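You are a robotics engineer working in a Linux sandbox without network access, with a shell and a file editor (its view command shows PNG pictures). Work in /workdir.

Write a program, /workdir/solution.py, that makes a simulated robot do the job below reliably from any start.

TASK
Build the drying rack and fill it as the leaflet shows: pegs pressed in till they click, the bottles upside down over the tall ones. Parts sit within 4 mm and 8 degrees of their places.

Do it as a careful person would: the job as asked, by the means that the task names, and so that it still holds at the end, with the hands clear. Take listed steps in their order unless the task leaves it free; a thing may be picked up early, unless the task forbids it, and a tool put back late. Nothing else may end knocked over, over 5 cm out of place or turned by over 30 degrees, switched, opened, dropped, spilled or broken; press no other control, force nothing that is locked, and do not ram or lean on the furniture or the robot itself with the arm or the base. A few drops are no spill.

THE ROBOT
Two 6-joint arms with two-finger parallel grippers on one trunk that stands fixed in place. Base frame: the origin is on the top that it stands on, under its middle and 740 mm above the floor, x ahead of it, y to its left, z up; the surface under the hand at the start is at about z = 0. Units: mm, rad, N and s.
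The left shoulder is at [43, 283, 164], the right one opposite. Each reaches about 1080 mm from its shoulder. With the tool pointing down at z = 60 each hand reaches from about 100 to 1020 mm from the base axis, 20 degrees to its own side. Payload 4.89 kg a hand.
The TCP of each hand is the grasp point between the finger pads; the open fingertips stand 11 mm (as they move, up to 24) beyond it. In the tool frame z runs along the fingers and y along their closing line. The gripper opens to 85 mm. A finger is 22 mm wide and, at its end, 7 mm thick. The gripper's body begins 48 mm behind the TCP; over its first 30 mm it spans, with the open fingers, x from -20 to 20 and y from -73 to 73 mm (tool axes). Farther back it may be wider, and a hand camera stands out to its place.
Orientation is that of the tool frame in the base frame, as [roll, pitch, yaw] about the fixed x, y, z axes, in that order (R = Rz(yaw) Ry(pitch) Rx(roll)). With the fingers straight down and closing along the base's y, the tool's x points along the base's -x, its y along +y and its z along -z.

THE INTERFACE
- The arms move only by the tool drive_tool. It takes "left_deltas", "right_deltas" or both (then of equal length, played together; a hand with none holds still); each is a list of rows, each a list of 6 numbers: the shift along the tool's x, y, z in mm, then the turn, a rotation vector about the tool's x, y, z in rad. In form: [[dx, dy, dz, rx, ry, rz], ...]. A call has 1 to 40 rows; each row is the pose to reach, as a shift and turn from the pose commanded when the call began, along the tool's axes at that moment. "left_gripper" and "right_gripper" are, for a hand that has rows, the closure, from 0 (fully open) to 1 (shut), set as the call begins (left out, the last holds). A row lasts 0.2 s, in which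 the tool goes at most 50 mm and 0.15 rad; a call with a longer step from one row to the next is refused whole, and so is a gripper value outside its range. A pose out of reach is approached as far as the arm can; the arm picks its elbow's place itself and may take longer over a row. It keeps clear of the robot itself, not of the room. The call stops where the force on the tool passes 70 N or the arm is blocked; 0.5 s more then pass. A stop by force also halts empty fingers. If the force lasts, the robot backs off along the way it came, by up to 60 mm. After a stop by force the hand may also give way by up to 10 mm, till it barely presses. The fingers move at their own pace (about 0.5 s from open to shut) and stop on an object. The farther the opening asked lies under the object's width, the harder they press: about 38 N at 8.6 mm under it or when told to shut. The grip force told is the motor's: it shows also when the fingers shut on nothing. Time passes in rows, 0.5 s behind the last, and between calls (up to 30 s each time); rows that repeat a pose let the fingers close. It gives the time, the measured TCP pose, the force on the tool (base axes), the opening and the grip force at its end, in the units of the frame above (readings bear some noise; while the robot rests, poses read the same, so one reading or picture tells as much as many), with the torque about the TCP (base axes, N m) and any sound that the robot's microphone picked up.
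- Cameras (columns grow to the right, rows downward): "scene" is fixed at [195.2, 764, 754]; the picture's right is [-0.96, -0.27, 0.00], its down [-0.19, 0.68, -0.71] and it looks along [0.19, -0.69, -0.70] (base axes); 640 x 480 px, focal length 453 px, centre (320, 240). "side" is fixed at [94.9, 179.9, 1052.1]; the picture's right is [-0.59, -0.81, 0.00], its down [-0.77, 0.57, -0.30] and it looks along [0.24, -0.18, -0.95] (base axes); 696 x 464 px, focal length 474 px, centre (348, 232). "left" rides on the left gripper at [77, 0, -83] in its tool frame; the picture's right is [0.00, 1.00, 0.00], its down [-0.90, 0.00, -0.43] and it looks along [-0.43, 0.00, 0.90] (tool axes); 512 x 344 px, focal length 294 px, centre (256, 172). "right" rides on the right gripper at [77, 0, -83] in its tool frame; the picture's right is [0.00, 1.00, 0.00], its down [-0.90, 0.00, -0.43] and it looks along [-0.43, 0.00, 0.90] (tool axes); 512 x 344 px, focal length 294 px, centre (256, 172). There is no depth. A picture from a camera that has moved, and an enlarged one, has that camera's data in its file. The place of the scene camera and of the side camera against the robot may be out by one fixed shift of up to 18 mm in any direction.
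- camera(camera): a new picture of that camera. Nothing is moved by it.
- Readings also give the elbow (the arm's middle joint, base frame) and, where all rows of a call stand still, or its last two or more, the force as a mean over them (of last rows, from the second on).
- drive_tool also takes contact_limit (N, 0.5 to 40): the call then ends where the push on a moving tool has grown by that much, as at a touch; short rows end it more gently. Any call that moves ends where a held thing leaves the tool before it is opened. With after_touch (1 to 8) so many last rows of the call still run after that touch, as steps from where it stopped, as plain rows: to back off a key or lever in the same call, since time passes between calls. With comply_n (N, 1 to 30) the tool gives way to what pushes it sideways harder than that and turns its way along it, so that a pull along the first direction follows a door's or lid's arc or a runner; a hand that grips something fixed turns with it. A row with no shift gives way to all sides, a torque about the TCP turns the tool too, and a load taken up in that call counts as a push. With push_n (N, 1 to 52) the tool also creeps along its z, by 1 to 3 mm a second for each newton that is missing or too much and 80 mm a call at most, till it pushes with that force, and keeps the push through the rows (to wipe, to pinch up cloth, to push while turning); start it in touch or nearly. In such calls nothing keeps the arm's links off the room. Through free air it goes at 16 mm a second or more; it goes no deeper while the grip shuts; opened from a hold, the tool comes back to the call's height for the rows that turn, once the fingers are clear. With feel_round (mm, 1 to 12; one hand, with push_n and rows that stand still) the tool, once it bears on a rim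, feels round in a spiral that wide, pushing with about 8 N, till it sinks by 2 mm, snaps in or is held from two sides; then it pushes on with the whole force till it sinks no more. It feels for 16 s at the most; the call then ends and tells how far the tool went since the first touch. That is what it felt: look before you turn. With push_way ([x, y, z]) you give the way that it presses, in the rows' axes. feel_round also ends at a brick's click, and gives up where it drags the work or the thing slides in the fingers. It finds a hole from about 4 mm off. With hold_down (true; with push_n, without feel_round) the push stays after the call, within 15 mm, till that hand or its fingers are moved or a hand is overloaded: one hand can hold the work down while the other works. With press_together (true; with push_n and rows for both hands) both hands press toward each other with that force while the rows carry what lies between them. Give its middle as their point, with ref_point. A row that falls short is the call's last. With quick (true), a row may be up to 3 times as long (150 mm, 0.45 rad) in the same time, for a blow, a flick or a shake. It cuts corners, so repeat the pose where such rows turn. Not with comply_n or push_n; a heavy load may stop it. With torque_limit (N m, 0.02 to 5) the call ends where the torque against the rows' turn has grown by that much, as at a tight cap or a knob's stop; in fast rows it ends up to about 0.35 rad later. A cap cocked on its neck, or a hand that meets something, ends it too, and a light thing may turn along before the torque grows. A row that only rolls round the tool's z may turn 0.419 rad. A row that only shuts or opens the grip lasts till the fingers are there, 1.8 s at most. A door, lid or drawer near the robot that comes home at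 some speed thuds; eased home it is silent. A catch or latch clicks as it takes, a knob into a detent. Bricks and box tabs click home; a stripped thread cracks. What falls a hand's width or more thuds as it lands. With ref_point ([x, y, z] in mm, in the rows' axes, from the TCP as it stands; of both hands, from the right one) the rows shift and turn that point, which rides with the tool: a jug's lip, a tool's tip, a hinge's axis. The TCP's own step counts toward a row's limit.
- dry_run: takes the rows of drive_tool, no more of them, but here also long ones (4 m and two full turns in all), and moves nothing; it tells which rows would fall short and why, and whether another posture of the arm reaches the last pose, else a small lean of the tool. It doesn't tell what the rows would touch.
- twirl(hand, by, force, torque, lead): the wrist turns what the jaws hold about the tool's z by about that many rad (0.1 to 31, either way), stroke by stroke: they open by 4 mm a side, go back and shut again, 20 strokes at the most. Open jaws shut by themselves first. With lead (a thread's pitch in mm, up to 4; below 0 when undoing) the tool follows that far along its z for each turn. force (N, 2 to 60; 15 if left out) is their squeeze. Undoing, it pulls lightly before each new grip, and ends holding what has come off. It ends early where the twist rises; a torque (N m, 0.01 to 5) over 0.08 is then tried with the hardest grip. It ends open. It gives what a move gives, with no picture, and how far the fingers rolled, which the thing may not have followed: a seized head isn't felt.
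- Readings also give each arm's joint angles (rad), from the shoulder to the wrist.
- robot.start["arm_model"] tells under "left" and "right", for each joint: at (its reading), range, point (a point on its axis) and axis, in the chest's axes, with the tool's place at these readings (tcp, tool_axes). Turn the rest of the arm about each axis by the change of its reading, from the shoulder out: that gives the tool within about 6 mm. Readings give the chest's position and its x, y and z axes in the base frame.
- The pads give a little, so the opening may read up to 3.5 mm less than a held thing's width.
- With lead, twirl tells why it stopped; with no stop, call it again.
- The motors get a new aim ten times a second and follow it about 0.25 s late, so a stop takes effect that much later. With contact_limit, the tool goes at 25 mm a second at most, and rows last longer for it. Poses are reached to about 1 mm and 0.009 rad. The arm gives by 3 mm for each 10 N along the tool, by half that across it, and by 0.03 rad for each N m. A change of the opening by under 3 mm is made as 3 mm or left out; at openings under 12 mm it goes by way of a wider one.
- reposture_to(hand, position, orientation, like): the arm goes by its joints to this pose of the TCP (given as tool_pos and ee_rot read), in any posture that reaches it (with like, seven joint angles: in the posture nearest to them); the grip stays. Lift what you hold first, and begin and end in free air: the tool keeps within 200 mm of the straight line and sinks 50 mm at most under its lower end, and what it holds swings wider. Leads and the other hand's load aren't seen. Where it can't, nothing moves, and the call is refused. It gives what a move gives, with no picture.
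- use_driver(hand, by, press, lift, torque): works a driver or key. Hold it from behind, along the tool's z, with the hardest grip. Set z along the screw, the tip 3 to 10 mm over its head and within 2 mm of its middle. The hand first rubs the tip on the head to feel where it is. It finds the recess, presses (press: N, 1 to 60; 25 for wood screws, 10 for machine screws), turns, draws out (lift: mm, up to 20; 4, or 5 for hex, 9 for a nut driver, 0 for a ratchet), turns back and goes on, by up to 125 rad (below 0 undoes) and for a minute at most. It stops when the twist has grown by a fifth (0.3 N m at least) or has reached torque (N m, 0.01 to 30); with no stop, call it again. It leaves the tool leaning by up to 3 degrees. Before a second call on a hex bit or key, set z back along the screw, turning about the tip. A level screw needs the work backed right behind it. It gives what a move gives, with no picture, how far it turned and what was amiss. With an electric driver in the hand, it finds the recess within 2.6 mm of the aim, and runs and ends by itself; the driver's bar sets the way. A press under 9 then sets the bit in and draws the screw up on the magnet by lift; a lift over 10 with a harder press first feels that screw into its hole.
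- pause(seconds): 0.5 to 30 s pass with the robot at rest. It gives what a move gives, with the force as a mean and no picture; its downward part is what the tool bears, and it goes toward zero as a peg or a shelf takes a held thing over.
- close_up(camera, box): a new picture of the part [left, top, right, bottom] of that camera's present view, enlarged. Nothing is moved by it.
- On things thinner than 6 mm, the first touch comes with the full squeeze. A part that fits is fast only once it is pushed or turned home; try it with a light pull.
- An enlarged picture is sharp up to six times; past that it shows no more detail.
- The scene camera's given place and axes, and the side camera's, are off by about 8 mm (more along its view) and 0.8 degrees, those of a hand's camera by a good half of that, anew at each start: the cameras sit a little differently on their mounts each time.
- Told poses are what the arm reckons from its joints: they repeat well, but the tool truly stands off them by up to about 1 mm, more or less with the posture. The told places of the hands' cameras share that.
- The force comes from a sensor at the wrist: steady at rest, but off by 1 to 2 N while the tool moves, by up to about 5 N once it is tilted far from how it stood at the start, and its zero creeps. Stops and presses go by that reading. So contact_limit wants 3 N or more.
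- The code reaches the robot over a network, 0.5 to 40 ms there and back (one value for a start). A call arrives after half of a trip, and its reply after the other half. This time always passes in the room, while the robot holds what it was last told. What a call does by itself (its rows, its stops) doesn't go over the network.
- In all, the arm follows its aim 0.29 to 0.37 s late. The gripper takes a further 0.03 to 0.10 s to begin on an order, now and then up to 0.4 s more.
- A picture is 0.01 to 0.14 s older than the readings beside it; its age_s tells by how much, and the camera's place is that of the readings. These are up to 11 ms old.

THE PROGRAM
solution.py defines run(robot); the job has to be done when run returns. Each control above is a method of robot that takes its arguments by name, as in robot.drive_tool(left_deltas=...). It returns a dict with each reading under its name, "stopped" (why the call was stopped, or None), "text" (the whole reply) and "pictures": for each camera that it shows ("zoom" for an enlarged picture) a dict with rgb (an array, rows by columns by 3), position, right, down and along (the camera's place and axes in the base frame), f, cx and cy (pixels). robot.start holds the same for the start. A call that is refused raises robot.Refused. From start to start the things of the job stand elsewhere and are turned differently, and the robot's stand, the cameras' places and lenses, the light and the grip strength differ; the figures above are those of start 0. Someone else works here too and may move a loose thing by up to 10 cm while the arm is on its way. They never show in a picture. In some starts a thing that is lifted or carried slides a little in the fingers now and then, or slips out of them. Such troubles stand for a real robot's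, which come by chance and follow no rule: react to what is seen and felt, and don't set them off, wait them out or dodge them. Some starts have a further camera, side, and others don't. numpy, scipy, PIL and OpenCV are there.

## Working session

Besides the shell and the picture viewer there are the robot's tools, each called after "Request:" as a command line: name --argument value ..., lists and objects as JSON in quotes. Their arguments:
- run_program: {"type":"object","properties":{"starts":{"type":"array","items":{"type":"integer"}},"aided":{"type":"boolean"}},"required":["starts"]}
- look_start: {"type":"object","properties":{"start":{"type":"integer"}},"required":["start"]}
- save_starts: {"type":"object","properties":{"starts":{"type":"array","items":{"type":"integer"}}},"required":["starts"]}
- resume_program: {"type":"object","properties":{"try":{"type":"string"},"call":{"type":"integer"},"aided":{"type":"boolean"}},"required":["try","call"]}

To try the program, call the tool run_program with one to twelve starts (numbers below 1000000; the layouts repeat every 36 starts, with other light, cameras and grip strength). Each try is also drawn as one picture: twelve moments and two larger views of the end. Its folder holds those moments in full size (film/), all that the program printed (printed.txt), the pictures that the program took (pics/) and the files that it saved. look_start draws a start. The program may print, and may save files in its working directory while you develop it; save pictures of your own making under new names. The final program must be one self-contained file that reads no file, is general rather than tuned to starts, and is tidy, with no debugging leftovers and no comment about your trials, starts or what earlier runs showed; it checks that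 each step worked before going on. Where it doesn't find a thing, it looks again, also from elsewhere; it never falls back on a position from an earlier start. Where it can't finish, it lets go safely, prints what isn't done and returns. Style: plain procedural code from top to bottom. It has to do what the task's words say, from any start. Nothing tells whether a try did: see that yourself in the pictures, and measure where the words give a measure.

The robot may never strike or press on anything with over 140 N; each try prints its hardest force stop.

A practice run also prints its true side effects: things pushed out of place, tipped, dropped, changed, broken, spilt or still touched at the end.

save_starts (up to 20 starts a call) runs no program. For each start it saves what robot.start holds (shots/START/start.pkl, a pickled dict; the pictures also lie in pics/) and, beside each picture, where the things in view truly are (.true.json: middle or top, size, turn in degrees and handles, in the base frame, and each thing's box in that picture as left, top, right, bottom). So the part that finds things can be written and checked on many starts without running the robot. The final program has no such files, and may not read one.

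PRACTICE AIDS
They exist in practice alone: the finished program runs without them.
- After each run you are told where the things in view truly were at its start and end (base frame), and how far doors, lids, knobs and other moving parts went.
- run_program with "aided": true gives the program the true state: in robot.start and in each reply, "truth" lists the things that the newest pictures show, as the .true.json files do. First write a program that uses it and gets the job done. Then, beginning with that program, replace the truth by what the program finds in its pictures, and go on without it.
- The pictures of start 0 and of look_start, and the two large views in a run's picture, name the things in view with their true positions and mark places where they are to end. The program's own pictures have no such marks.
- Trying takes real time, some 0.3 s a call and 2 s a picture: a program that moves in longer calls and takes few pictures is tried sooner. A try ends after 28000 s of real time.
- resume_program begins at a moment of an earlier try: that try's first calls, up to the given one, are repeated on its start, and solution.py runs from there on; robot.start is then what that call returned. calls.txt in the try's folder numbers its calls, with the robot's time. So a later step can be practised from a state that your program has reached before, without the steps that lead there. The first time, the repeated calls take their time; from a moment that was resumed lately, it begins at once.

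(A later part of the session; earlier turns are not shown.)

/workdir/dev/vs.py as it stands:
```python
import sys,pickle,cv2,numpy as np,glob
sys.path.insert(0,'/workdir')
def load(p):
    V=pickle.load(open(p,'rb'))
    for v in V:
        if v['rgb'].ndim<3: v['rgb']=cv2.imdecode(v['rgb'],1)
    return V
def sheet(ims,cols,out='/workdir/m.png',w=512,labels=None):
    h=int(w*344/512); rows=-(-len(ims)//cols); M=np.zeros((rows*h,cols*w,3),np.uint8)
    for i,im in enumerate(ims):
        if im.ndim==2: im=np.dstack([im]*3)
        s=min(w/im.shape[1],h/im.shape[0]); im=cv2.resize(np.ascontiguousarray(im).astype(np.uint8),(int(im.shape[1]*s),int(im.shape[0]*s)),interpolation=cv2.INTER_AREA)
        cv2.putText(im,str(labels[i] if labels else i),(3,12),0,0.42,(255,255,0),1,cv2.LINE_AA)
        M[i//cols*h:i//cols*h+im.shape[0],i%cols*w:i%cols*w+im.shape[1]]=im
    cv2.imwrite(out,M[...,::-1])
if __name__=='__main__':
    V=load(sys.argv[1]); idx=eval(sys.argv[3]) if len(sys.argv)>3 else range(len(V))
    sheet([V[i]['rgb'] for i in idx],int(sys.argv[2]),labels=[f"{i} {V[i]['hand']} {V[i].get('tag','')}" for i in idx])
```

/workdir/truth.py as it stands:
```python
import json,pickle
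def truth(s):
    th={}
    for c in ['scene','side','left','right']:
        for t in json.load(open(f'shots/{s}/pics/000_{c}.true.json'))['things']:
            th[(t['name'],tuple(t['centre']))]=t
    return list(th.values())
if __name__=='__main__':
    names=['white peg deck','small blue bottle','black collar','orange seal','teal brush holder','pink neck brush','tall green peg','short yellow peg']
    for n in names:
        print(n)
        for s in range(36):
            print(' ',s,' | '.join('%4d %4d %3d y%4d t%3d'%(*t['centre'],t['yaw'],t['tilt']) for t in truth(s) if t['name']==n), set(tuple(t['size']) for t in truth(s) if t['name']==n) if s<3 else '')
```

```bash
cd /workdir && cat dev/p4_finding.py; cat dev/dbg.py dev/e7.py dev/ed.py; cat build.sh lg.sh
```

```text
# ---------------------------------------------------------------- finding things

def known(kind):
    return [thing for thing in job["things"] if thing["kind"] == kind]


def loose(kind=None):
    """The parts that are not yet in their places."""
    return [thing for thing in job["things"] if "views" in thing and kind in (None, thing["kind"])]


def place_of(thing):
    return thing["pose"][:3, 3]


def held(hand):
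    load = job["load"][hand]
    return {"kind": load["kind"], "pose": tool(hand) @ load["grip"]}


def forget(thing):
    job["things"] = [other for other in job["things"] if other is not thing]


def is_clear(thing):
    return thing["match"] > 0.5 and thing["in sight"] > 0.45


def upended(thing):
    return dict(thing, pose=thing["pose"] @ turn(np.pi * X))


def blobs(mask, least):
    """The pixels of each patch of a mask that is not too small, the largest first."""
    _, labels, stats, _ = cv2.connectedComponentsWithStats(np.uint8(mask))
    found = []
    for label in np.argsort(-stats[1:, 4])[:(stats[1:, 4] > least).sum()] + 1:
        left, top, width, height = stats[label, :4]
        found.append(np.argwhere(labels[top:top + height, left:left + width] == label)[:, ::-1] + (left, top))
    return found


def find_tray(view):
    """The tray, if all of it shows; or None."""
    for pixels in blobs((colour_map(view, "teal") > 0.5) & ~view["robot"], 3000)[:1]:
        middle, size, degrees = cv2.minAreaRect(np.float32(on_level(view, pixels, TRAY_RIM)[:, :2]))
        short = turn(np.radians(degrees + 90 * (size[0] > size[1])) * Z)[:3, 0]
        tray = {"kind": "tray", "pose": frame(np.r_[middle, 0], Z, short * np.sign(short[0]))}
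        tray = fit(tray, [view], (8, 5, 3, 2), (30, 30, 4, 0.001))
        return tray if is_clear(tray) and np.allclose(sorted(size), np.multiply(TRAY_HALF, 2), atol=25) else None
    return None


def find_deck(view):
    """The deck, by the pattern of its sockets; or None."""
    sockets = np.column_stack([YELLOW_SOCKETS + GREEN_SOCKETS, np.full(7, SOCKET_HEIGHT)])
    level = BOARD[2][1] + DECK_THICKNESS
    spots = [[on_level(view, pixels.mean(0), level + SOCKET_HEIGHT) for pixels in
              blobs((colour_map(view, colour) > 0.5) & ~view["robot"], 40)[:20]] for colour in ("yellow", "green")]
    poses = []
    for yellow, green, a, b in itertools.product(*spots, sockets[:4], sockets[4:]):
        if abs(np.linalg.norm(green - yellow) - np.linalg.norm(b - a)) < 7:
            poses.append(frame((green + yellow) / 2, Z, green - yellow) @ np.linalg.inv(frame((a + b) / 2, Z, b - a)))
    if not poses:
        return None
    pixels = project(view, apply(np.array(poses), (sockets[:, None] + 5.5 * ROUND[::3]).reshape(-1, 3)))[0]
    votes = (sample(colour_map(view, "yellow"), pixels[:, :32]).sum(1)
             + sample(colour_map(view, "green"), pixels[:, 32:]).sum(1))
    deck = fit({"kind": "deck", "pose": poses[np.argmax(votes)]}, [view], (8, 6, 4, 3, 2), (30, 30, 15, 0.15))
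    return deck if is_clear(deck) and votes.max() > 22 else None


def find_leaflet(views, tray):
    """The leaflet, which leans somewhere behind the tray; or None."""
    tries = [{"kind": "leaflet", "pose": tray["pose"] @ frame(LEAFLET_MIDDLE + y * Y, LEAFLET_FACING)}
             for y in range(-90, 91, 30)]
    best = max((fit(leaflet, views, (25, 15, 8, 4, 2), (20, 40, 2, 0.01)) for leaflet in tries), key=lambda t: t["match"])
    return best if best["match"] > 0.3 else None


def silhouette(view, thing, only_coloured=False):
    """A mask of the pixels that a part covers."""
    kind = thing["kind"]
    rims = [apply(thing["pose"], radius * ROUND + (height - LENGTH[kind] / 2) * Z) for height, radius in OUTLINES[kind]]
    if kind in RINGS:
        hole = np.logical_and(paint(view, [rims[2]]), paint(view, [rims[3]]))
        return np.uint8((paint(view, [np.r_[rims[0], rims[1]]]) > 0) & ~hole)
    parts = [np.r_[a, b] for a, b in zip(rims, rims[1:])]
    if only_coloured and kind == "brush":
        return np.uint8((paint(view, parts[:1]) > 0) & (paint(view, parts[2:]) == 0))
    return np.uint8(paint(view, parts) > 0)


def ground(point):
    """The height of the board, the deck or the table under a point."""
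    for thing, spans, height in [(deck, [(-h, h) for h in DECK_HALF], place_of(deck)[2]) for deck in known("deck")] + [
            (tray, BOARD[:2], BOARD[2][1]) for tray in known("tray")]:
        local = apply(np.linalg.inv(thing["pose"]), [point])[0]
        if all(low < value < high for value, (low, high) in zip(local, spans)):
            return height
    return 0.0


def slide_onto(view, thing, evidence, pixels):
    """Slide a part over the table till its shape best covers a patch of its colour; gives a score and the part."""
    shape = silhouette(view, thing, only_coloured=True)
    left, top, width, tall = cv2.boundingRect(shape)
    (middle,), (scale,) = project(view, [place_of(thing)])
    shrink = min(1.0, scale / (1.0 if thing["kind"] in RINGS else RADIUS[thing["kind"]] / 5))
    if min(width, tall) * shrink < 4:
        return 0.0, thing
    low, high = np.maximum(pixels.min(0) - (width, tall), 0), pixels.max(0) + (width, tall)
    patch, shape = [cv2.resize(np.float32(image), None, None, shrink, shrink, cv2.INTER_AREA) for image in
                    (evidence[low[1]:high[1], low[0]:high[0]], shape[top:top + tall, left:left + width])]
    shape = np.pad(shape, 4)
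    whole = cv2.fillConvexPoly(shape.copy(), cv2.convexHull(cv2.findNonZero(shape)), 1)
    band = cv2.dilate(whole, np.ones((5, 5))) - whole
    response = cv2.filter2D(patch, -1, shape / shape.sum() - 0.6 * band / band.sum(), anchor=(4, 4),
                            borderType=cv2.BORDER_CONSTANT)
    _, score, _, corner = cv2.minMaxLoc(response)
    place = on_level(view, middle + np.divide(corner, shrink) + low - (left, top), place_of(thing)[2])
    covered = min(shape.sum() / shrink ** 2 / len(pixels), 1)
    return score + 0.1 * covered, dict(thing, pose=shifted(thing["pose"], place - place_of(thing)))


def guesses(view, kind, evidence, pixels):
    """Ways for a part to stand or lie that would explain a patch of its colour."""
    def guess(axis, middle):
        height = LENGTH[kind] / 2 if axis[2] else RADIUS[kind]
        floor = ground(on_level(view, middle, DECK_LEVEL / 2 + height))
        floor += 8 * (kind == "seal" and floor == BOARD[2][1])
        place = on_level(view, middle, floor + height)
        return slide_onto(view, {"kind": kind, "pose": frame(place, axis)}, evidence, pixels)

    lying = sorted((guess(axis, pixels.mean(0)) for axis in ROUND[:12] if kind != "seal"), key=lambda entry: -entry[0])
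    found = [guess(thing["pose"][:3, 2], project(view, [place_of(thing)])[0][0])
             for _, thing in [guess(Z, pixels.mean(0))] + lying[:2]]
    return [thing for score, thing in found if score > max(0.33, max(entry[0] for entry in found) - 0.2)]


def best_fit(candidates, views):
    """The best of some poses of a part, each tried both ways round. A poor fit is tried again from nearby."""
    def best_of(things):
        things = things + [upended(thing) for thing in things if thing["kind"] not in RINGS + ("deck",)]
        return max((fit(thing, views) for thing in things), key=lambda thing: thing["match"] + 0.2 * thing["in sight"])

    best = best_of(candidates)
    if best["kind"] == "collar" and best["match"] < 0.85:
        return best_of([best] + [dict(thing, pose=shifted(thing["pose"], 3.5 * way))
                                 for thing in candidates for way in ROUND[::4]])
    if best["kind"] == "brush" or abs(best["pose"][2, 2]) < 0.5 and 0.4 < best["match"] < 0.75:
        return best_of([dict(best, pose=best["pose"] @ turn(0 * Z, by * Z)) for by in (0, -8, 8, -16, 16)])
    return best


def right_way_round(thing, views):
    """A part, or the same upended if the views show it so. The holder is told by its mouth alone."""
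    if thing["kind"] != "holder":
        return best_fit([thing], views)
    for view in views[::-1]:
        eye = apply(np.linalg.inv(thing["pose"]), [camera(view)[:3, 3]])[0]
        if abs(eye[2]) > LENGTH["holder"] / 2 + 0.45 * np.hypot(*eye[:2]):
            end = np.sign(eye[2]) * LENGTH["holder"] / 2 * Z
            pixels = project(view, apply(thing["pose"], end + np.multiply.outer((10, 15), ROUND)))[0]
            inside, rim = sample(view["smooth"], pixels).sum(-1) + 10
            is_open = np.median(np.abs(np.log(inside / rim))) > 0.15
            return thing if is_open == (eye[2] > 0) else upended(thing)
    return thing


def is_on_table(point):
    x, y, _ = apply(np.linalg.inv(known("tray")[0]["pose"]), [point])[0]
    return -370 < x < 400 and abs(y) < 590 and np.hypot(*point[:2]) > 80


def detect(view, kind, explained):
    """Add the parts of a kind that show in a view outside the explained pixels, and mark their pixels too."""
    member = colour_map(view, COLOUR[kind])
    for pixels in blobs((member > 0.5) | view["robot"], 25) if COLOUR[kind] == "black" else ():
        explained[tuple(pixels.T[::-1])] |= view["robot"][tuple(pixels.T[::-1])].any()
    for _ in range(2):
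        count = len(job["things"])
        for pixels in blobs((member > 0.5) & ~explained, 25)[:25]:
            place = on_level(view, pixels.mean(0), 20)
            area = (~explained[tuple(pixels.T[::-1])]).sum() * project(view, [place])[1][0] ** 2
            if not (0.4 * RADIUS[kind] ** 2 + 70 < area < 60000 and is_on_table(place)):
                continue
            candidates = guesses(view, kind, np.where(explained, 0, member - 0.5), pixels)
            thing = best_fit(candidates, [view]) if candidates else None
            if thing is None or not is_clear(thing) or not is_on_table(place_of(thing)):
                continue
            taken = [solid for other in known(kind) for solid in part_solids(other)] if kind in RINGS else room_solids()
            if distances(thing["pose"][None, :3, 3], taken)[0] > -2:
                job["things"].append(dict(thing, views=[view]))
                explained |= cv2.dilate(silhouette(view, thing), np.ones((5, 5))) > 0
        if len(job["things"]) == count:
            break


def scan(view):
    """Bring what is known of the loose parts up to date with a view. Till a camera is calibrated, it only
    serves to find the deck."""
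    for thing in loose() if view["hand"] in job["calibrated"] else ():
        again = fit(thing, [view], (4, 2, 1.5), (4, 4, 3, 0.1))
        if is_clear(again):
            thing["views"] = thing["views"][-1:] + [view]
            thing.update(fit(thing, thing["views"], (3, 2, 1.2)))
        elif again["in sight"] > 0.7 and again["match"] < 0.35:
            forget(thing)
    deck = None if known("deck") else find_deck(view)
    if deck is not None:
        job["things"].append(dict(deck, views=[]))
    if view["hand"] not in job["calibrated"] or not known("deck"):
        return
    explained = view["robot"].copy()
    for thing in job["things"]:
        if thing["kind"] in OUTLINES:
            mask = silhouette(view, thing)
        else:
            coloured = {"deck": slice(2, None), "tray": slice(5 if loose("deck") else 4)}.get(thing["kind"], slice(1))
            mask = paint(view, [corners(solid) for solid in part_solids(thing)[coloured]])
        explained |= cv2.dilate(mask, np.ones((5, 5))) > 0
    for kind in ("bottle", "brush", "green peg", "holder", "yellow peg", "seal", "collar"):
        detect(view, kind, explained)


def balance_colours(view, tray):
    """Take the colour cast of a camera from the bare board beside the tray."""
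    spots = [(x, y, BOARD[2][1]) for x in np.r_[-118:-85:8, 90:180:8] for y in range(-120, 121, 8)]
    pixels = np.int32(project(view, apply(tray["pose"], spots))[0])
    pixels = pixels[((pixels >= 0) & (pixels < view["rgb"].shape[1::-1])).all(1)]
    wood = np.median(view["rgb"][tuple(pixels.T[::-1])][~view["robot"][tuple(pixels.T[::-1])]], 0)
    job["balance"][view["hand"]] = WOOD * wood[1] / wood
    view["maps"].clear()


def set_fixtures(tray):
    """The table, the furniture and all that is fixed on the board, from the place of the tray."""
    pose = shifted(tray["pose"], -place_of(tray)[2] * Z)
    job["fixtures"] = [box(np.eye(4), ((-900, 900), (-2000, 2000), (-100, 0)))]
    job["fixtures"] += [box(pose, spans) for spans in [BOARD] + RAILS + CHOCKS + FURNITURE]
    job["fixtures"] += [cylinder(*apply(pose, [(x, y, 0), (x, y, top)]), radius) for x, y, radius, top in STANDS]


# ======== debug
import pickle, time, os
np.set_printoptions(suppress=True, precision=2, linewidth=200)
VIEWS = []
_make_view = make_view
def make_view(hand, shot, rgb):
    v = _make_view(hand, shot, rgb); v['id'] = len(VIEWS)
    VIEWS.append(dict(hand=hand, rgb=cv2.imencode('.jpg', rgb[..., ::-1], [1, 97])[1], mount=v['mount'], f=v['f'], centre=v['centre'], now={k: x for k, x in job['now'].items() if k not in ('pictures', 'text', 'truth')},
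        correction=dict(job['correction']), balance=dict(job['balance']), things=[{k: x for k, x in t.items() if k != 'views'} for t in job['things']], load={h: l and dict(l) for h, l in job['load'].items()}, truth=job.get('truth'), call=job['robot'].n))
    return v
class Spy:
    def __init__(s, r, n=0): s.r = r; s.n = n; s.start = r.start; s.Refused = r.Refused; s.loud = False
    def __getattr__(s, name):
        def call(**k):
            out = getattr(s.r, name)(**k); s.n += 1
            if 'truth' in out: job['truth'] = out['truth']
            if name == 'drive_tool' and (s.loud or out['stopped'] or 'push_n' in k or len([l for l in out['text'].split('\n') if not l.startswith(('left_', 'right_', 'chest', 'time', 'left joints allow', 'right joints allow', 'head pan'))])):
                h = 'left' if 'left_deltas' in k else 'right'
                extra = [l for l in out['text'].split('\n') if not l.startswith(('left_', 'right_', 'chest', 'time', 'left joints allow', 'right joints allow', 'head pan'))]
                log(f"   #{s.n} {h} { {a: round(b, 2) for a, b in k.items() if 'deltas' not in a and 'way' not in a} } pos {np.array(out[h+'_tool_pos'])} F {np.array(out[h+'_contact_force'])} gap {out[h+'_finger_gap']} grip {out[h+'_grip_force']} | {' / '.join(extra).replace('the force on the tool changed by as much as was asked; the commanded pose now lies on the row\'s line, as far along as the tool got', 'touch')[:300]}")
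            return out
        return call
def dump():
    pickle.dump(VIEWS, open('views.pkl', 'wb'))
def checkpoint(name):
    st = {k: v for k, v in job.items() if k not in ('robot', 'now')}
    st['things'] = [dict(t, views=[]) if 'views' in t else t for t in st['things']]
    pickle.dump((job['robot'].n, st), open(f'cp_{name}.pkl', 'wb')); log('checkpoint', name, 'call', job['robot'].n, 'time', job['now']['time'])
def init(robot):
    job.clear()
    job.update(robot=Spy(robot), now=robot.start, lost=None, troubled=False, failed=[], clicked=False, things=[], fixtures=[], calibrated=set(), random=np.random.default_rng(0), load=dict.fromkeys(HANDS),
               correction=dict.fromkeys(HANDS, np.eye(4)), balance=dict.fromkeys(HANDS, np.ones(3)), focal={h: robot.start['pictures'][h]['f'] if h in robot.start.get('pictures',{}) else 293.9 for h in HANDS})
def restore(robot, path):
    n, st = pickle.load(open(path, 'rb')); job.clear(); job.update(failed=[], clicked=False, troubled=False); job.update(st, robot=Spy(robot, n), now=robot.start, lost=None)
def pp(T): return f"{T[:3,3]} z{T[:3,2].round(3)} yaw {np.degrees(np.arctan2(T[1,0],T[0,0])):.2f}"
def corr(h): return np.hstack(steps(np.eye(4), job['correction'][h])) * [1, 1, 1, 57, 57, 57]
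def restore_view(robot, path, i):
    v = pickle.load(open(path, 'rb'))[i]; init(robot); job['robot'].n = v['call']
    job.update(correction=v['correction'], balance=v['balance'], load=v['load'], things=v['things'], calibrated=set(HANDS)); set_fixtures(known('tray')[0])

LOG = open('log.txt', 'w')
def log(*a): print(*a, file=LOG, flush=True)
def diff(a, b): return f"d{place_of(b) - place_of(a)} {angle(a['pose'][:3,2], b['pose'][:3,2]):.1f}deg"
def wrap(name, before=None, after=None):
    f = globals()[name]
    def g(*a, **k):
        if before: before(*a, **k)
        r = f(*a, **k)
        if after: after(r, *a, **k)
        return r
    globals()[name] = g
import sys
def _fit_after(r, thing, views, *a, **k):
    who = sys._getframe(2).f_code.co_name
    if who in ('take', 'check_grip', 'find_in_hand', 'is_seated', 'refit_deck', 'calibrate', 'measure_tray', 'press_on_top'):
        log(f"   fit {who} {thing['kind']} v{[v.get('id') for v in views]} {place_of(r)} {diff(thing, r)} m{r['match']:.2f} s{r['in sight']:.2f}", corr(views[0]['hand']) if who == 'calibrate' else '')
wrap('fit', after=_fit_after)
wrap('plan', after=lambda w, t, *a: log(f"  plan {t['kind']} {place_of(t)} z{t['pose'][:3,2]} m{t.get('match', 0):.2f}:", w and f"{w['hand']} {w['use']} lean {angle(w['pose'][:3,2], -Z):.0f} pitch {angle(w['grip'][:3,2], -Z):.0f} grip {w['grip'][:3,3]} open {w['opening']}"))
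wrap('close_on', after=lambda r, h, pose, kind, grip: log(f"   close {h} {r} err {steps(pose, tool(h))[0]} gap {gap(h)} grip {job['now'][h + '_grip_force']} F {job['now'][h + '_contact_force']}"))
for _n in ('take', 'put', 'hand_over', 'lay_aside', 'press_on_top', 'calibrate', 'survey', 'inspect', 'clear_hands'):
    wrap(_n, before=lambda *a, _n=_n, **k: log(f"{_n} {[x for x in a if isinstance(x, (str, tuple))]} #{job['robot'].n} t{job['now']['time']:.0f}"))
wrap('let_go', before=lambda h, o: log(f"   let go at {place_of(held(h))} tilt {angle(held(h)['pose'][:3,2], Z):.1f} lean {angle(tool(h)[:3,2], -Z):.0f} F {job['now'][h + '_contact_force']}"))
wrap('scan', after=lambda r, v: log(f"  scan v{v.get('id')} {v['hand']}", {k: len(loose(k)) for k in COLOUR if loose(k)}))
_print = print
def print(*a, **k):
    if 'file' not in k: _print('!!', *a, f"#{job['robot'].n}", file=LOG, flush=True)
    _print(*a, **k)

class Abort(Exception): pass
TROUBLES = [0, 14]
def _count(ok, *a):
    TROUBLES[0] += not ok
    if TROUBLES[0] > TROUBLES[1]: raise Abort('too many troubles')
wrap('attempt', after=_count)
wrap('put', after=lambda r, *a: checkpoint(16 - len(undone())) if not os.path.exists(f'cp_{16 - len(undone())}.pkl') else None)
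wrap('survey', after=lambda r, least, kinds: checkpoint('surveyed') if least > 1 else None)
wrap('is_seated', after=lambda r, kind, seat, v: log('   seated', kind, seat, r))
wrap('right_way_round', after=lambda r, t, v: log('   upended', t['kind']) if r['pose'][:3, 2] @ t['pose'][:3, 2] < 0 else None)
_run = run
def run(robot):
    try:
        _run(Spy(robot))
    except Abort as a:
        print('aborted', a)
    finally:
        dump(); log('end', job['robot'].n, job['now']['time'])
def sub(path, old, new, count=1):
    s=open(path).read()
    assert s.count(old)>=1, (path, old[:60])
    open(path,'w').write(s.replace(old,new,count))
def between(path, start, end, new):
    s=open(path).read(); i=s.index(start); j=s.index(end,i+1) if end else len(s)
    open(path,'w').write(s[:i]+new+s[j:])
P1,P2,P3,P4,P5,P6=[f'/workdir/dev/{n}.py' for n in ('p1_geometry','p2_motion','p3_vision','p4_finding','p5_planning','p6_handling')]
#!/bin/bash
# build.sh [extra files] -> solution.py
cd /workdir; cat dev/p[0-9]_*.py $(for f in "$@"; do echo dev/$f.py; done) > solution.py; python3 -m py_compile solution.py && wc -l solution.py
#!/bin/bash
# lg.sh run from to
grep -v "^look_round" runs/$1*/log.txt | sed 's/  */ /g; s/\[ /[/g; s/ \]/]/g; s/stopped in row [0-9]* ([a-z]* hand): //' | cut -c1-200 | grep -n "" | sed -n "$2,$3p"
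```

```bash
cd /workdir; cat dev/t10.py dev/t11.py; ls; ls runs 2>/dev/null | tail -30; nproc
```

```text
# Monte Carlo: yellow pegs at random places near the left base
__name__='x'; exec(open('/workdir/dev/t8.py').read())
rng=np.random.default_rng(int(sys.argv[1])); C=collections.Counter()
for n in range(int(sys.argv[3])):
    s=int(rng.integers(36)); world(s,0); deck=known('deck')[0]['pose']
    for i,t in enumerate(known('green peg')): forget(t); job['things'].append({'kind':'green peg','pose':tgt('green peg',deck,i)})
    for t in known('yellow peg'): forget(t)
    while True:
        p=np.r_[rng.uniform((130,240),(280,450)),0]; a=rng.uniform(0,2*np.pi); ax=np.array([np.cos(a),np.sin(a),0])
        g=[ground(p+k*ax) for k in(-16,0,16)]
        if len(set(g))>1 or np.hypot(p[0]-60,p[1]-420)<105: continue
        p[2]=g[0]+6.5; line=p+np.outer(np.linspace(-20,20,9),ax)
        if distances(line,room_solids()+FEET).min()>6.4: break
    t={'kind':'yellow peg','pose':frame(p,ax),'views':[]}; job['things'].append(t); t0=time.time()
    w=plan(t,tgt('yellow peg',deck,0)); key='NONE' if w is None else w['use']+(' ends' if abs(w['grip'][1,2])>.7 else '')
    if w and w['use']=='lay aside':
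        forget(t); l=way_to_lay_aside(w['hand'],'yellow peg',w['grip'])
        if l is None: key+=' FAIL'
        else:
            t={'kind':'yellow peg','pose':l['pose']@w['grip'],'views':[]}; job['things'].append(t); w2=plan(t,tgt('yellow peg',deck,0))
            if w2 is None or w2['use']=='lay aside': key+=' AGAIN'
    C[key]+=1
    if key=='NONE' or key[-1].isupper(): print(s,key,p,ax,'r',np.hypot(p[0]-60,p[1]-420).round(),'tray',place_of(known('tray')[0]),f'{time.time()-t0:.1f}s',flush=True)
print(C)
__name__='x'; exec(open('/workdir/dev/t8.py').read())
for s,p,ax in [(13,[155.97,363.14,6.5],[.97,-.26,0]),(13,[161,371.5,6.5],[.85,-.53,0]),(3,[167,348,6.5],[.97,.23,0]),(6,[132.06,331.12,6.5],[.08,-1,0]),(8,[220.25,405.8,6.5],[.38,.92,0]),(31,[159.95,357.93,6.5],[-.82,-.57,0]),(31,[163.38,398.86,6.5],[.74,.67,0])]:
    world(s,0); deck=known('deck')[0]['pose']
    for t in known('yellow peg'): forget(t)
    t={'kind':'yellow peg','pose':frame(p,ax),'views':[]}; job['things'].append(t); room=room_solids(but=t)
    w=plan(t,tgt('yellow peg',deck,0)); print(s,p,ax,w and (w['use'],w['hand'],angle(w['pose'][:3,2],-Z).round(),w['grip'][:3,3]), [(x['kind'],place_of(x)) for x in loose() if x is not t and np.linalg.norm(place_of(x)-p)<80])
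    if w: continue
    for ends in (False,True):
        best=[]
        for w in ways_to_take(t,4.5,ends):
            if w['use']!='lay aside': continue
            J=inverse(w['hand'],lead_in(w['pose'],25))
            if in_range(J).all():
                f=leeway(w['hand'],J,w['opening'],room).min(0); best.append((min(f[:2]).round(1),w['hand'],f[:2],angle(w['pose'][:3,2],-Z).round(),w['grip'][:3,3],aside(w['hand'],J,w['opening']) is not None))
        best.sort(key=lambda b:-b[0]); print('  ',ends,len(best),best[:2])
__pycache__
build.sh
dev
lg.sh
m.png
m2.png
montage.py
pics
runs
shots
solution.py
start0
truth.py
009_start7
009_start86
009_start9
010_start0
010_start24
011_start0
011_start24
012_start0
013_start24
014_start24
015_start24
016_start24
017_start24
018_start24
019_start24
020_start13
020_start28
020_start3
021_start13
021_start3
021_start4
021_start6
022_start13
023_start13
024_start0
024_start12
024_start19
024_start4
024_start6
024_start9
2
```

```bash
cd /workdir && cp -r dev /tmp/dev_bak6 && grep -n "!!" runs/024_start9/log.txt | head -20; grep -n "!!" runs/024_start6/log.txt; grep -n "!!" runs/024_start0/log.txt;  grep -n "!!" runs/024_start12/log.txt; grep -n "!!" runs/024_start19/log.txt; cat dev/t8.py
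```

```text
211:!! Trouble: the yellow peg was missed by the fingers. #443
230:!! Trouble: the yellow peg was missed by the fingers. #486
130:!! Trouble: the yellow peg was missed by the fingers. #298
316:!! Trouble: the collar is no longer where it was. #654
351:!! Trouble: the seal has slipped out of the right hand. #716
384:!! Trouble: the right arm was stopped: stopped in row 3 (right hand): the held thing left the tool; the commanded pose is now the measured one. #780
385:!! Trouble: the seal has slipped out of the right hand. #780
418:!! Trouble: the bottle lies otherwise than it seemed. #843
554:!! The rack is built and filled. #1040
180:!! Trouble: the yellow peg is no longer where it was. #384
223:!! Trouble: the right arm fell short of its goal. #441
60:!! Trouble: the green peg lies otherwise than it seemed. #167
110:!! Trouble: the green peg is no longer where it was. #248
193:!! Trouble: something is in the way to the yellow peg. #394
303:!! Trouble: the collar lies otherwise than it seemed. #608
307:!! Trouble: the collar is no longer where it was. #614
367:!! Trouble: the seal has slipped out of the left hand. #743
385:!! Trouble: the right arm was stopped: stopped in row 6 (right hand): the held thing left the tool; the commanded pose is now the measured one. #780
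386:!! Trouble: the seal has slipped out of the right hand. #780
400:!! Trouble: the seal has slipped out of the right hand. #805
422:!! Trouble: the right arm was stopped: stopped in row 6 (right hand): the held thing left the tool; the commanded pose is now the measured one. #850
423:!! Trouble: the seal has slipped out of the right hand. #850
453:!! Trouble: the right arm was stopped: stopped in row 6 (right hand): the held thing left the tool; the commanded pose is now the measured one. #913
454:!! Trouble: the seal has slipped out of the right hand. #913
482:!! Trouble: the left arm was stopped: stopped in row 6 (left hand): the held thing left the tool; the commanded pose is now the measured one. #974
483:!! Trouble: the seal has slipped out of the left hand. #974
484:!! aborted too many troubles #974
exec(open('/workdir/dev/off.py').read())
from truth import truth
SIGN=int(sys.argv[2]) if len(sys.argv)>2 else 1
def world(s,stage):
    reset(); job['now']={}
    for h in HANDS:
        T=forward(h,PARKED[0])[0]; job['now'].update({h+'_tool_pos':T[:3,3],h+'_ee_rot':Rotation.from_matrix(T[:3,:3]).as_euler('xyz'),h+'_joint angles':np.insert(PARKED[0],2,0),h+'_finger_gap':85.})
    T=truth(s); seal=max([t['centre'] for t in T if 'seal' in t['name']],key=lambda c:c[1]); tp=frame([seal[0]+5,seal[1]+180,0])
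    tray={'kind':'tray','pose':tp}; set_fixtures(tray); leaf={'kind':'leaflet','pose':tp@frame(LEAFLET_MIDDLE,LEAFLET_FACING)}
    job['things']=[tray,leaf,{'kind':'deck','pose':shifted(tp,23.6*Z)}]
    for t in T:
        kind=next((k for k in ('holder','bottle','collar','seal','brush','green peg','yellow peg') if k in t['name']),None)
        if kind is None: continue
        lying=t['tilt']>45; y=np.radians(t['yaw'])
        ax=np.array([-np.sin(y),np.cos(y),0])*SIGN if lying else (-Z if kind=='bottle' else Z)
        job['things'].append({'kind':kind,'pose':frame(np.array(t['centre'])+(0.5*Z if lying else 0),ax),'views':[]})
    return tp
def tgt(kind,deck,i):
    xy={'green peg':GREEN_SOCKETS,'yellow peg':YELLOW_SOCKETS,'holder':[HOLDER_SEAT],'collar':YELLOW_SOCKETS[:2],'seal':YELLOW_SOCKETS[2:],'bottle':GREEN_SOCKETS,'brush':[HOLDER_SEAT]}[kind][i]
    return deck@frame(list(xy)+[LENGTH[kind]/2+(3 if kind=='brush' else 0)])
if __name__=='__main__':
  print(forward('right',PARKED[0])[0][:3,3],{k:len(grips(k)[0]) for k in OUTLINES})
  for s in eval(sys.argv[1]):
    world(s,0); deck=known('deck')[0]['pose']; out=[]
    for kind in ('green peg','yellow peg','holder','collar','seal','bottle','brush'):
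        for i,t in enumerate(known(kind)):
            t0=time.time(); w=plan(t,tgt(kind,deck,i)); dt=time.time()-t0
            if w is None: out.append(f'{kind[:3]} NONE {place_of(t)}')
            else:
                lean=angle(w['pose'][:3,2],-Z); m=w.get('meeting')
                out.append(f"{kind[:3]} {w['hand'][0]}{w['use'][0]}{lean:.0f}"+(f"/{angle(m['grip'][:3,2],-Z):.0f}" if m else '')+('t' if w['opening']<WIDTH[kind]+6 else '')+('' if np.allclose(w['parked'],PARKED[0]) else 'P')+(f' {dt:.1f}s' if dt>1.5 else ''))
            forget(t); job['things'].append({'kind':kind,'pose':tgt(kind,deck,i)})
    print(s,'; '.join(out),flush=True)
```

```bash
cd /workdir && ./lg.sh 024_start9 190 245; echo; ./lg.sh 024_start6 112 150
```

```text
190: fit refit_deck deck v[69] [321.5 77.99 23.56] d[0.23 -0.19 -0.] 0.0deg m0.85 s0.80 
191: fit refit_deck deck v[69] [321.56 78.11 23.59] d[0.28 -0.08 0.02] 0.3deg m0.85 s0.80 
192: #416 right {'contact_limit': 5.0} pos [280.3 49.6 84.1] F [-0.2 0.3 0.2] gap 12.4 grip 43.7 | touch
193: #417 right {'push_n': 10} pos [280.3 50.2 83.3] F [-1.4 -1.4 10.6] gap 12.4 grip 43.7 | 
194: #418 right {'push_n': 17} pos [280.9 50.2 81.8] F [-2.5 -1. 16.7] gap 12.4 grip 43.8 | 
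195: #419 right {'push_n': 24} pos [280.7 50.2 77.5] F [-2.4 -0.7 22.4] gap 12.4 grip 43.8 | heard: snap
196: #420 right {'push_n': 14} pos [280.5 50.1 77.5] F [1.5 1.9 13.6] gap 12.4 grip 43.7 | 
197: #421 right {'push_n': 3} pos [279.5 48.4 77.7] F [0.9 2.2 2.6] gap 12.4 grip 43.8 | 
198: let go at [279.22 49.07 47.63] tilt 0.2 lean 0 F [0.9, 2.2, 2.6]
199:checkpoint 6 call 424 time 568.6
200:take ['yellow peg', (-42, -81)] #424 t569
201: plan yellow peg [168.08 382.29 7.05] z[-0.21 -0.98 -0.01] m0.86: left lay aside lean 30 pitch 90 grip [3. 0. 18.21] open 56
202: scan v70 left {'yellow peg': 1, 'holder': 1, 'collar': 2, 'seal': 2, 'bottle': 3, 'brush': 1}
203: plan yellow peg [167.04 382.45 5.99] z[-0.21 -0.98 -0.01] m0.88: left lay aside lean 45 pitch 90 grip [-6. 0. 18.21] open 56
204: scan v71 left {'yellow peg': 1, 'holder': 1, 'collar': 2, 'seal': 2, 'bottle': 3, 'brush': 1}
205: fit take yellow peg v[72] [167.73 382.48 6.] d[-0.34 0.14 -1.05] 0.9deg m0.93 s1.00 
206: fit take yellow peg v[62, 70, 72] [167.92 382.37 6.95] d[-0.15 0.02 -0.11] 0.5deg m0.88 s1.00 
207: fit take yellow peg v[73] [167.7 382.22 6.4] d[-0.23 -0.15 -0.55] 0.2deg m0.94 s1.00 
208: fit take yellow peg v[62, 70, 72, 73] [167.82 382.32 6.79] d[-0.1 -0.05 -0.16] 0.2deg m0.89 s1.00 
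209: #442 left {'contact_limit': 5.0} pos [176.4 380.7 46.6] F [-1.4 0.3 -0.6] gap 55.9 grip 0.0 | left hand out of reach, approached as far as the arm can: row 9 (row 9: the arm would meet the robot's bo
210: close left False err [15.98 0.32 -16.11] gap 55.9 grip 0.0 F [-1.4, 0.3, -0.6]
211:!! Trouble: the yellow peg was missed by the fingers. #443
212: #444 left {'contact_limit': 15} pos [176.3 380.8 47.5] F [-1. 0. -0.7] gap 55.9 grip 0.0 | left hand out of reach, approached as far as the arm can: row 1 (row 1: the arm would meet the robot's body;
213:survey [] #444 t593
214: scan v74 left {'yellow peg': 1, 'holder': 1, 'collar': 2, 'seal': 2, 'bottle': 3, 'brush': 1}
215:take ['yellow peg', (-42, -81)] #449 t595
216: plan yellow peg [168.56 382.39 5.62] z[-0.21 -0.98 0.01] m0.90: right lay aside lean 30 pitch 90 grip [6. 0. 18.21] open 56
217: scan v75 right {'yellow peg': 1, 'holder': 1, 'collar': 2, 'seal': 2, 'bottle': 3, 'brush': 1}
218: plan yellow peg [168.5 382.43 7.3] z[-0.2 -0.98 0.] m0.85: left lay aside lean 30 pitch 90 grip [3. 0. 17.71] open 56
219: scan v76 left {'yellow peg': 1, 'holder': 1, 'collar': 2, 'seal': 2, 'bottle': 3, 'brush': 1}
220: plan yellow peg [167.75 382.65 6.69] z[-0.19 -0.98 0.02] m0.85: right lay aside lean 30 pitch 90 grip [3. 0. 18.71] open 56
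221: scan v77 right {'yellow peg': 1, 'holder': 1, 'collar': 3, 'seal': 2, 'bottle': 3, 'brush': 1}
222: plan yellow peg [167.56 382.43 6.26] z[-0.25 -0.97 -0.05] m0.88: right lay aside lean 30 pitch 90 grip [6. 0. 18.71] open 56
223: scan v78 right {'yellow peg': 1, 'holder': 1, 'collar': 3, 'seal': 2, 'bottle': 3, 'brush': 1}
224: fit take yellow peg v[79] [166.9 382.84 5.86] d[-0.58 0.18 -0.12] 2.5deg m0.93 s1.00 
225: fit take yellow peg v[77, 79] [167.83 382.61 6.68] d[0.35 -0.05 0.69] 1.5deg m0.90 s1.00 
226: fit take yellow peg v[80] [167.36 382.79 6.15] d[-0.48 0.18 -0.53] 2.3deg m0.94 s1.00 
227: fit take yellow peg v[77, 79, 80] [167.59 382.71 6.38] d[-0.25 0.1 -0.3] 1.8deg m0.90 s1.00 
228: #485 right {'contact_limit': 5.0} pos [174.5 381.1 55.6] F [1.2 0.2 -0.2] gap 56.4 grip 0.0 | right hand out of reach, approached as far as the arm can: row 7 (row 7: the arm would meet the robot's b
229: close right False err [-12.45 -0.35 -27.47] gap 56.4 grip 0.0 F [1.2, 0.2, -0.2]
230:!! Trouble: the yellow peg was missed by the fingers. #486
231:survey [] #487 t668
232: scan v81 left {'yellow peg': 1, 'holder': 1, 'collar': 3, 'seal': 2, 'bottle': 3, 'brush': 1}
233:take ['yellow peg', (-42, -81)] #495 t683
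234:end 495 683.3

112: #270 right {'contact_limit': 5.0} pos [361. -3.7 79.9] F [0.8 0.1 -0.3] gap 12.8 grip 41.2 | touch
113: #271 right {'push_n': 10} pos [361. -3.8 78.6] F [-1.6 -1.6 10.6] gap 12.8 grip 42.6 | 
114: #272 right {'push_n': 17} pos [360.9 -3.7 76.9] F [-2.3 -2.5 17.5] gap 12.8 grip 41.9 | 
115: #273 right {'push_n': 24} pos [361.2 -3.8 72.6] F [-1.6 -0.6 17.1] gap 12.8 grip 41.7 | heard: snap
116: #274 right {'push_n': 14} pos [361.2 -3.8 72.6] F [1.7 -1.1 13.] gap 12.8 grip 41.6 | 
117: #275 right {'push_n': 3} pos [360.5 -3.7 72.7] F [0.3 0.1 3.3] gap 12.8 grip 41.7 | 
118: let go at [360.59 -3.69 66.76] tilt 0.5 lean 1 F [0.3, 0.1, 3.3]
119:checkpoint 3 call 278 time 324.3
120:take ['yellow peg', (-42, 81)] #278 t324
121: plan yellow peg [258.83 202.92 12.45] z[0.3 -0.95 -0.02] m0.89: left hand over lean 1 pitch 90 grip [-6. 0. 19.19] open 21.0
122: scan v47 left {'yellow peg': 4, 'holder': 1, 'collar': 3, 'seal': 2, 'bottle': 3, 'brush': 1}
123: plan yellow peg [260.11 200.45 11.87] z[0.3 -0.95 0.01] m0.84: left hand over lean 0 pitch 90 grip [-6. 0. 20.19] open 21.0
124: scan v48 left {'yellow peg': 4, 'holder': 1, 'collar': 3, 'seal': 2, 'bottle': 3, 'brush': 1}
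125: fit take yellow peg v[49] [260.42 200.39 12.49] d[0.04 0.07 0.3] 0.4deg m0.95 s1.00 
126: fit take yellow peg v[47, 49] [260.43 200.38 12.27] d[0.05 0.07 0.08] 0.1deg m0.94 s1.00 
127: fit take yellow peg v[50] [260.56 200.37 12.57] d[0.13 -0.02 0.3] 0.4deg m0.93 s1.00 
128: fit take yellow peg v[47, 49, 50] [260.48 200.37 12.36] d[0.05 -0.02 0.09] 0.1deg m0.93 s1.00 
129: close left False err [-0.12 0.29 0.64] gap 0.0 grip 29.5 F [-0.4, -0.3, 0.8]
130:!! Trouble: the yellow peg was missed by the fingers. #298
131:survey [] #299 t353
132: scan v51 left {'yellow peg': 4, 'holder': 1, 'collar': 3, 'seal': 2, 'bottle': 3, 'brush': 1}
133:take ['yellow peg', (-42, 81)] #304 t356
134: plan yellow peg [359.32 178.83 13.8] z[0.34 0.94 0.03] m0.94: left hand over lean 2 pitch 90 grip [-6. 0. 19.19] open 21.0
135: scan v52 left {'yellow peg': 4, 'holder': 1, 'collar': 3, 'seal': 2, 'bottle': 3, 'brush': 1}
136: plan yellow peg [359.56 178.64 12.42] z[0.35 0.94 -0.03] m0.90: left hand over lean 2 pitch 90 grip [-6. 0. 19.19] open 21.0
137: scan v53 left {'yellow peg': 4, 'holder': 1, 'collar': 3, 'seal': 2, 'bottle': 3, 'brush': 1}
138: fit take yellow peg v[54] [359.26 178.47 13.39] d[-0.03 -0.11 0.59] 0.2deg m0.95 s1.00 
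139: fit take yellow peg v[51, 52, 54] [359.33 178.62 12.83] d[0.05 0.04 0.03] 0.2deg m0.91 s1.00 
140: fit take yellow peg v[55] [359.38 178.3 13.49] d[0.04 -0.32 0.66] 0.2deg m0.95 s1.00 
141: fit take yellow peg v[51, 52, 54, 55] [359.39 178.62 12.76] d[0.06 -0. -0.07] 0.3deg m0.92 s1.00 
142: close left True err [1.03 -0.66 0.34] gap 13.2 grip 41.9 F [-0.4, 0.3, 0.6]
143:hand_over ['left'] #322 t380
144: fit find_in_hand yellow peg v[56, 57] [311.54 177.66 361.05] d[-0.94 -0.18 -0.16] 0.3deg m0.87 s0.61 
145: close right True err [-0.38 0.02 0.07] gap 12.3 grip 41.5 F [2.5, 0.0, -2.0]
146:put ['right', (-42, 81)] #335 t402
147: fit check_grip yellow peg v[58] [277.01 108.06 163.43] d[0.06 -0.21 0.05] 0.6deg m0.91 s0.43 
148: fit refit_deck deck v[59] [320.28 27.46 23.63] d[0.22 -0.35 0.01] 0.0deg m0.87 s0.51 
149: fit refit_deck deck v[59] [320.35 27.32 24.03] d[0.3 -0.49 0.41] 0.2deg m0.88 s0.51 
150: #347 right {'contact_limit': 5.0} pos [277.6 108.3 86.2] F [0. 0.5 0.5] gap 12.3 grip 41.8 | touch
```

```bash
cd /workdir && cat dev/off.py; ./lg.sh 024_start6 150 215 | grep -E "plan|take \["
```

```text
# offline harness
import sys,time; sys.path.insert(0,'/workdir/dev'); sys.path.insert(0,'/workdir')
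from vs import *
import os
for p in sorted(glob.glob('/workdir/dev/p[0-9]_*.py')): exec(compile(open(p).read(),p,'exec'))
np.set_printoptions(suppress=True,precision=2,linewidth=170)
def reset():
    job.clear(); job.update(failed=[],things=[],fixtures=[],load={h:None for h in HANDS},random=np.random.default_rng(0),correction={h:np.eye(4) for h in HANDS},balance={h:np.ones(3) for h in HANDS},focal={h:293.9 for h in HANDS})
reset()
def from_shot(p):
    now={}
    for h in HANDS:
        now[h+'_tool_pos']=p['tool'][h][:3,3]; now[h+'_ee_rot']=Rotation.from_matrix(p['tool'][h][:3,:3]).as_euler('xyz'); now[h+'_joint angles']=np.insert(p['q'][h],2,0); now[h+'_finger_gap']=p['gap'][h]
    job['now']=now; return make_view(p['cam'],p,p['rgb'])
def from_view(v):
    job['now']=v['now']; m=v['mount']
    w=make_view(v['hand'],dict(position=m[:3,3],along=m[:3,2],right=m[:3,0],f=v['f'],cx=v['centre'][0],cy=v['centre'][1]),v['rgb']); return w
def draw(view,things,reach=1.2,crop=None,up=1):
    im=view['rgb'].copy(); e=cv2.morphologyEx(view['robot'].astype(np.uint8),cv2.MORPH_GRADIENT,np.ones((3,3)))>0; im[e]=(255,0,255)
    im=cv2.resize(im,None,fx=up,fy=up,interpolation=cv2.INTER_CUBIC); allp=[]
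    for t in things:
        P,N,o,c,f,sh=find_edges(t,view,[],reach)
        if not len(P): continue
        for p,q,cc in zip(project(view,P)[0],project(view,P+N*o[:,None])[0],c):
            cv2.circle(im,tuple(np.int32(((p+.5)*up-.5)*8)),8,(255,0,0),-1,cv2.LINE_AA,3)
        allp.append(project(view,P)[0]*up)
    if crop and allp:
        a=np.concatenate(allp); lo=np.maximum(a.min(0)-crop,0).astype(int); hi=(a.max(0)+crop).astype(int); im=im[lo[1]:hi[1],lo[0]:hi[0]]
    return im
def rv(V,i):
    """replay view i of a run's views.pkl, with the job as it then was"""
    v=V[i]; job.update(now=v['now'],correction=dict(v['correction']),balance=dict(v['balance']),load=dict(v['load']),things=[dict(t) for t in v['things']],calibrated=set(HANDS),lost=None,failed=[])
    for t in job['things']:
        if 'seat' not in t and t['kind'] in OUTLINES: t['views']=[]
    if known('tray'): set_fixtures(known('tray')[0])
    m=v['mount']; rgb=v['rgb'] if v['rgb'].ndim==3 else cv2.imdecode(v['rgb'],1)
    w=make_view(v['hand'],dict(position=m[:3,3],along=m[:3,2],right=m[:3,0],f=v['f'],cx=v['centre'][0]+.5,cy=v['centre'][1]+.5),np.ascontiguousarray(rgb[...,::-1])); w['id']=i; return w
def runviews(r): return pickle.load(open(glob.glob(f'/workdir/runs/{r}*/views.pkl')[0],'rb'))
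def crop(v,p,half=70,colour=None,things=()):
    q,s=project(v,[p]); q=q[0]; h=half/s[0]*0.75
    M=np.float32([[160/(2*h),0,-(q[0]-h)*160/(2*h)],[0,160/(2*h),-(q[1]-h)*160/(2*h)]])
    a=cv2.warpAffine(v['rgb'],M,(160,160),flags=cv2.INTER_CUBIC)
    b=np.dstack([cv2.warpAffine(np.uint8(colour_map(v,colour)*255*(1-.6*v['robot'])),M,(160,160))]*3) if colour else a.copy()
    for t in things:
        P=find_edges(t,v,[],1.2)[0]
        for x in (project(v,P)[0]@M[:,:2].T+M[:,2] if len(P) else ()): cv2.circle(b,tuple(np.int32(x*8)),6,(255,0,0),-1,cv2.LINE_AA,3)
    return np.hstack([a,b])
def grid(ims,labels=None,cols=4):
    ims=[np.ascontiguousarray(i) for i in ims]
    for i,im in enumerate(ims): cv2.putText(im,str(labels[i] if labels else i),(3,12),0,0.42,(255,255,0),1,cv2.LINE_AA)
    ims=ims+[0*ims[0]]*(-len(ims)%cols)
    cv2.imwrite('/workdir/m.png',np.vstack([np.hstack(ims[k:k+cols]) for k in range(0,len(ims),cols)])[...,::-1])
def sees(v,p,b=20):
    q=project(v,[p])[0][0]; H,W=v['rgb'].shape[:2]
    return b<q[0]<W-b and b<q[1]<H-b and not v['robot'][int(q[1]),int(q[0])] and apply(np.linalg.inv(camera(v)),[p])[0,2]>0
157:take ['yellow peg', (-42, 27)] #354 t425
158: plan yellow peg [238.33 318.47 12.25] z[0.9 0.43 0.02] m0.81: right lay aside lean 13 pitch 102 grip [20.54 0. 16.83] open 17.5
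159: plan yellow peg [229.64 365.95 11.75] z[-0.84 0.54 -0.01] m0.90: right lay aside lean 30 pitch 90 grip [6. 0. 18.71] open 56
160: plan yellow peg [198.65 397.9 11.89] z[0.93 0.36 -0.01] m0.85: right hand over lean 20 pitch 78 grip [-17.61 0. 17.45] open 21.0
162: plan yellow peg [237.89 317.79 12.65] z[0.89 0.45 -0.02] m0.85: right lay aside lean 34 pitch 125 grip [19.66 0. 12.43] open 21.0
163: plan yellow peg [229.46 364.88 12.58] z[-0.84 0.54 -0.01] m0.85: right lay aside lean 30 pitch 90 grip [3. 0. 18.71] open 56
164: plan yellow peg [198.5 397.06 12.39] z[0.93 0.36 -0.02] m0.89: right hand over lean 20 pitch 78 grip [-17.61 0. 15.45] open 21.0
186:take ['yellow peg', (-42, -27)] #410 t530
187: plan yellow peg [237.42 317.43 13.38] z[0.89 0.45 -0.01] m0.92: right lay aside lean 34 pitch 125 grip [19.66 0. 12.43] open 17.5
188: plan yellow peg [229.18 364.24 13.51] z[-0.84 0.54 0.] m0.90: right lay aside lean 15 pitch 90 grip [3. 0. 15.71] open 56
190: plan yellow peg [237.69 317.63 13.05] z[0.89 0.45 -0.01] m0.90: right lay aside lean 34 pitch 125 grip [19.66 0. 12.43] open 17.5
191: plan yellow peg [229.45 364.54 12.98] z[-0.84 0.54 -0.01] m0.87: right lay aside lean 15 pitch 90 grip [3. 0. 16.71] open 56
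203:take ['yellow peg', (-42, -27)] #438 t586
204: plan yellow peg [444.12 -145.38 12.74] z[-0.51 0.86 0.02] m0.87: right hand over lean 1 pitch 90 grip [6. 0. 19.19] open 21.0
206: plan yellow peg [444.31 -145.7 12.36] z[-0.51 0.86 -0.02] m0.86: right hand over lean 1 pitch 90 grip [6. 0. 19.19] open 21.0
```

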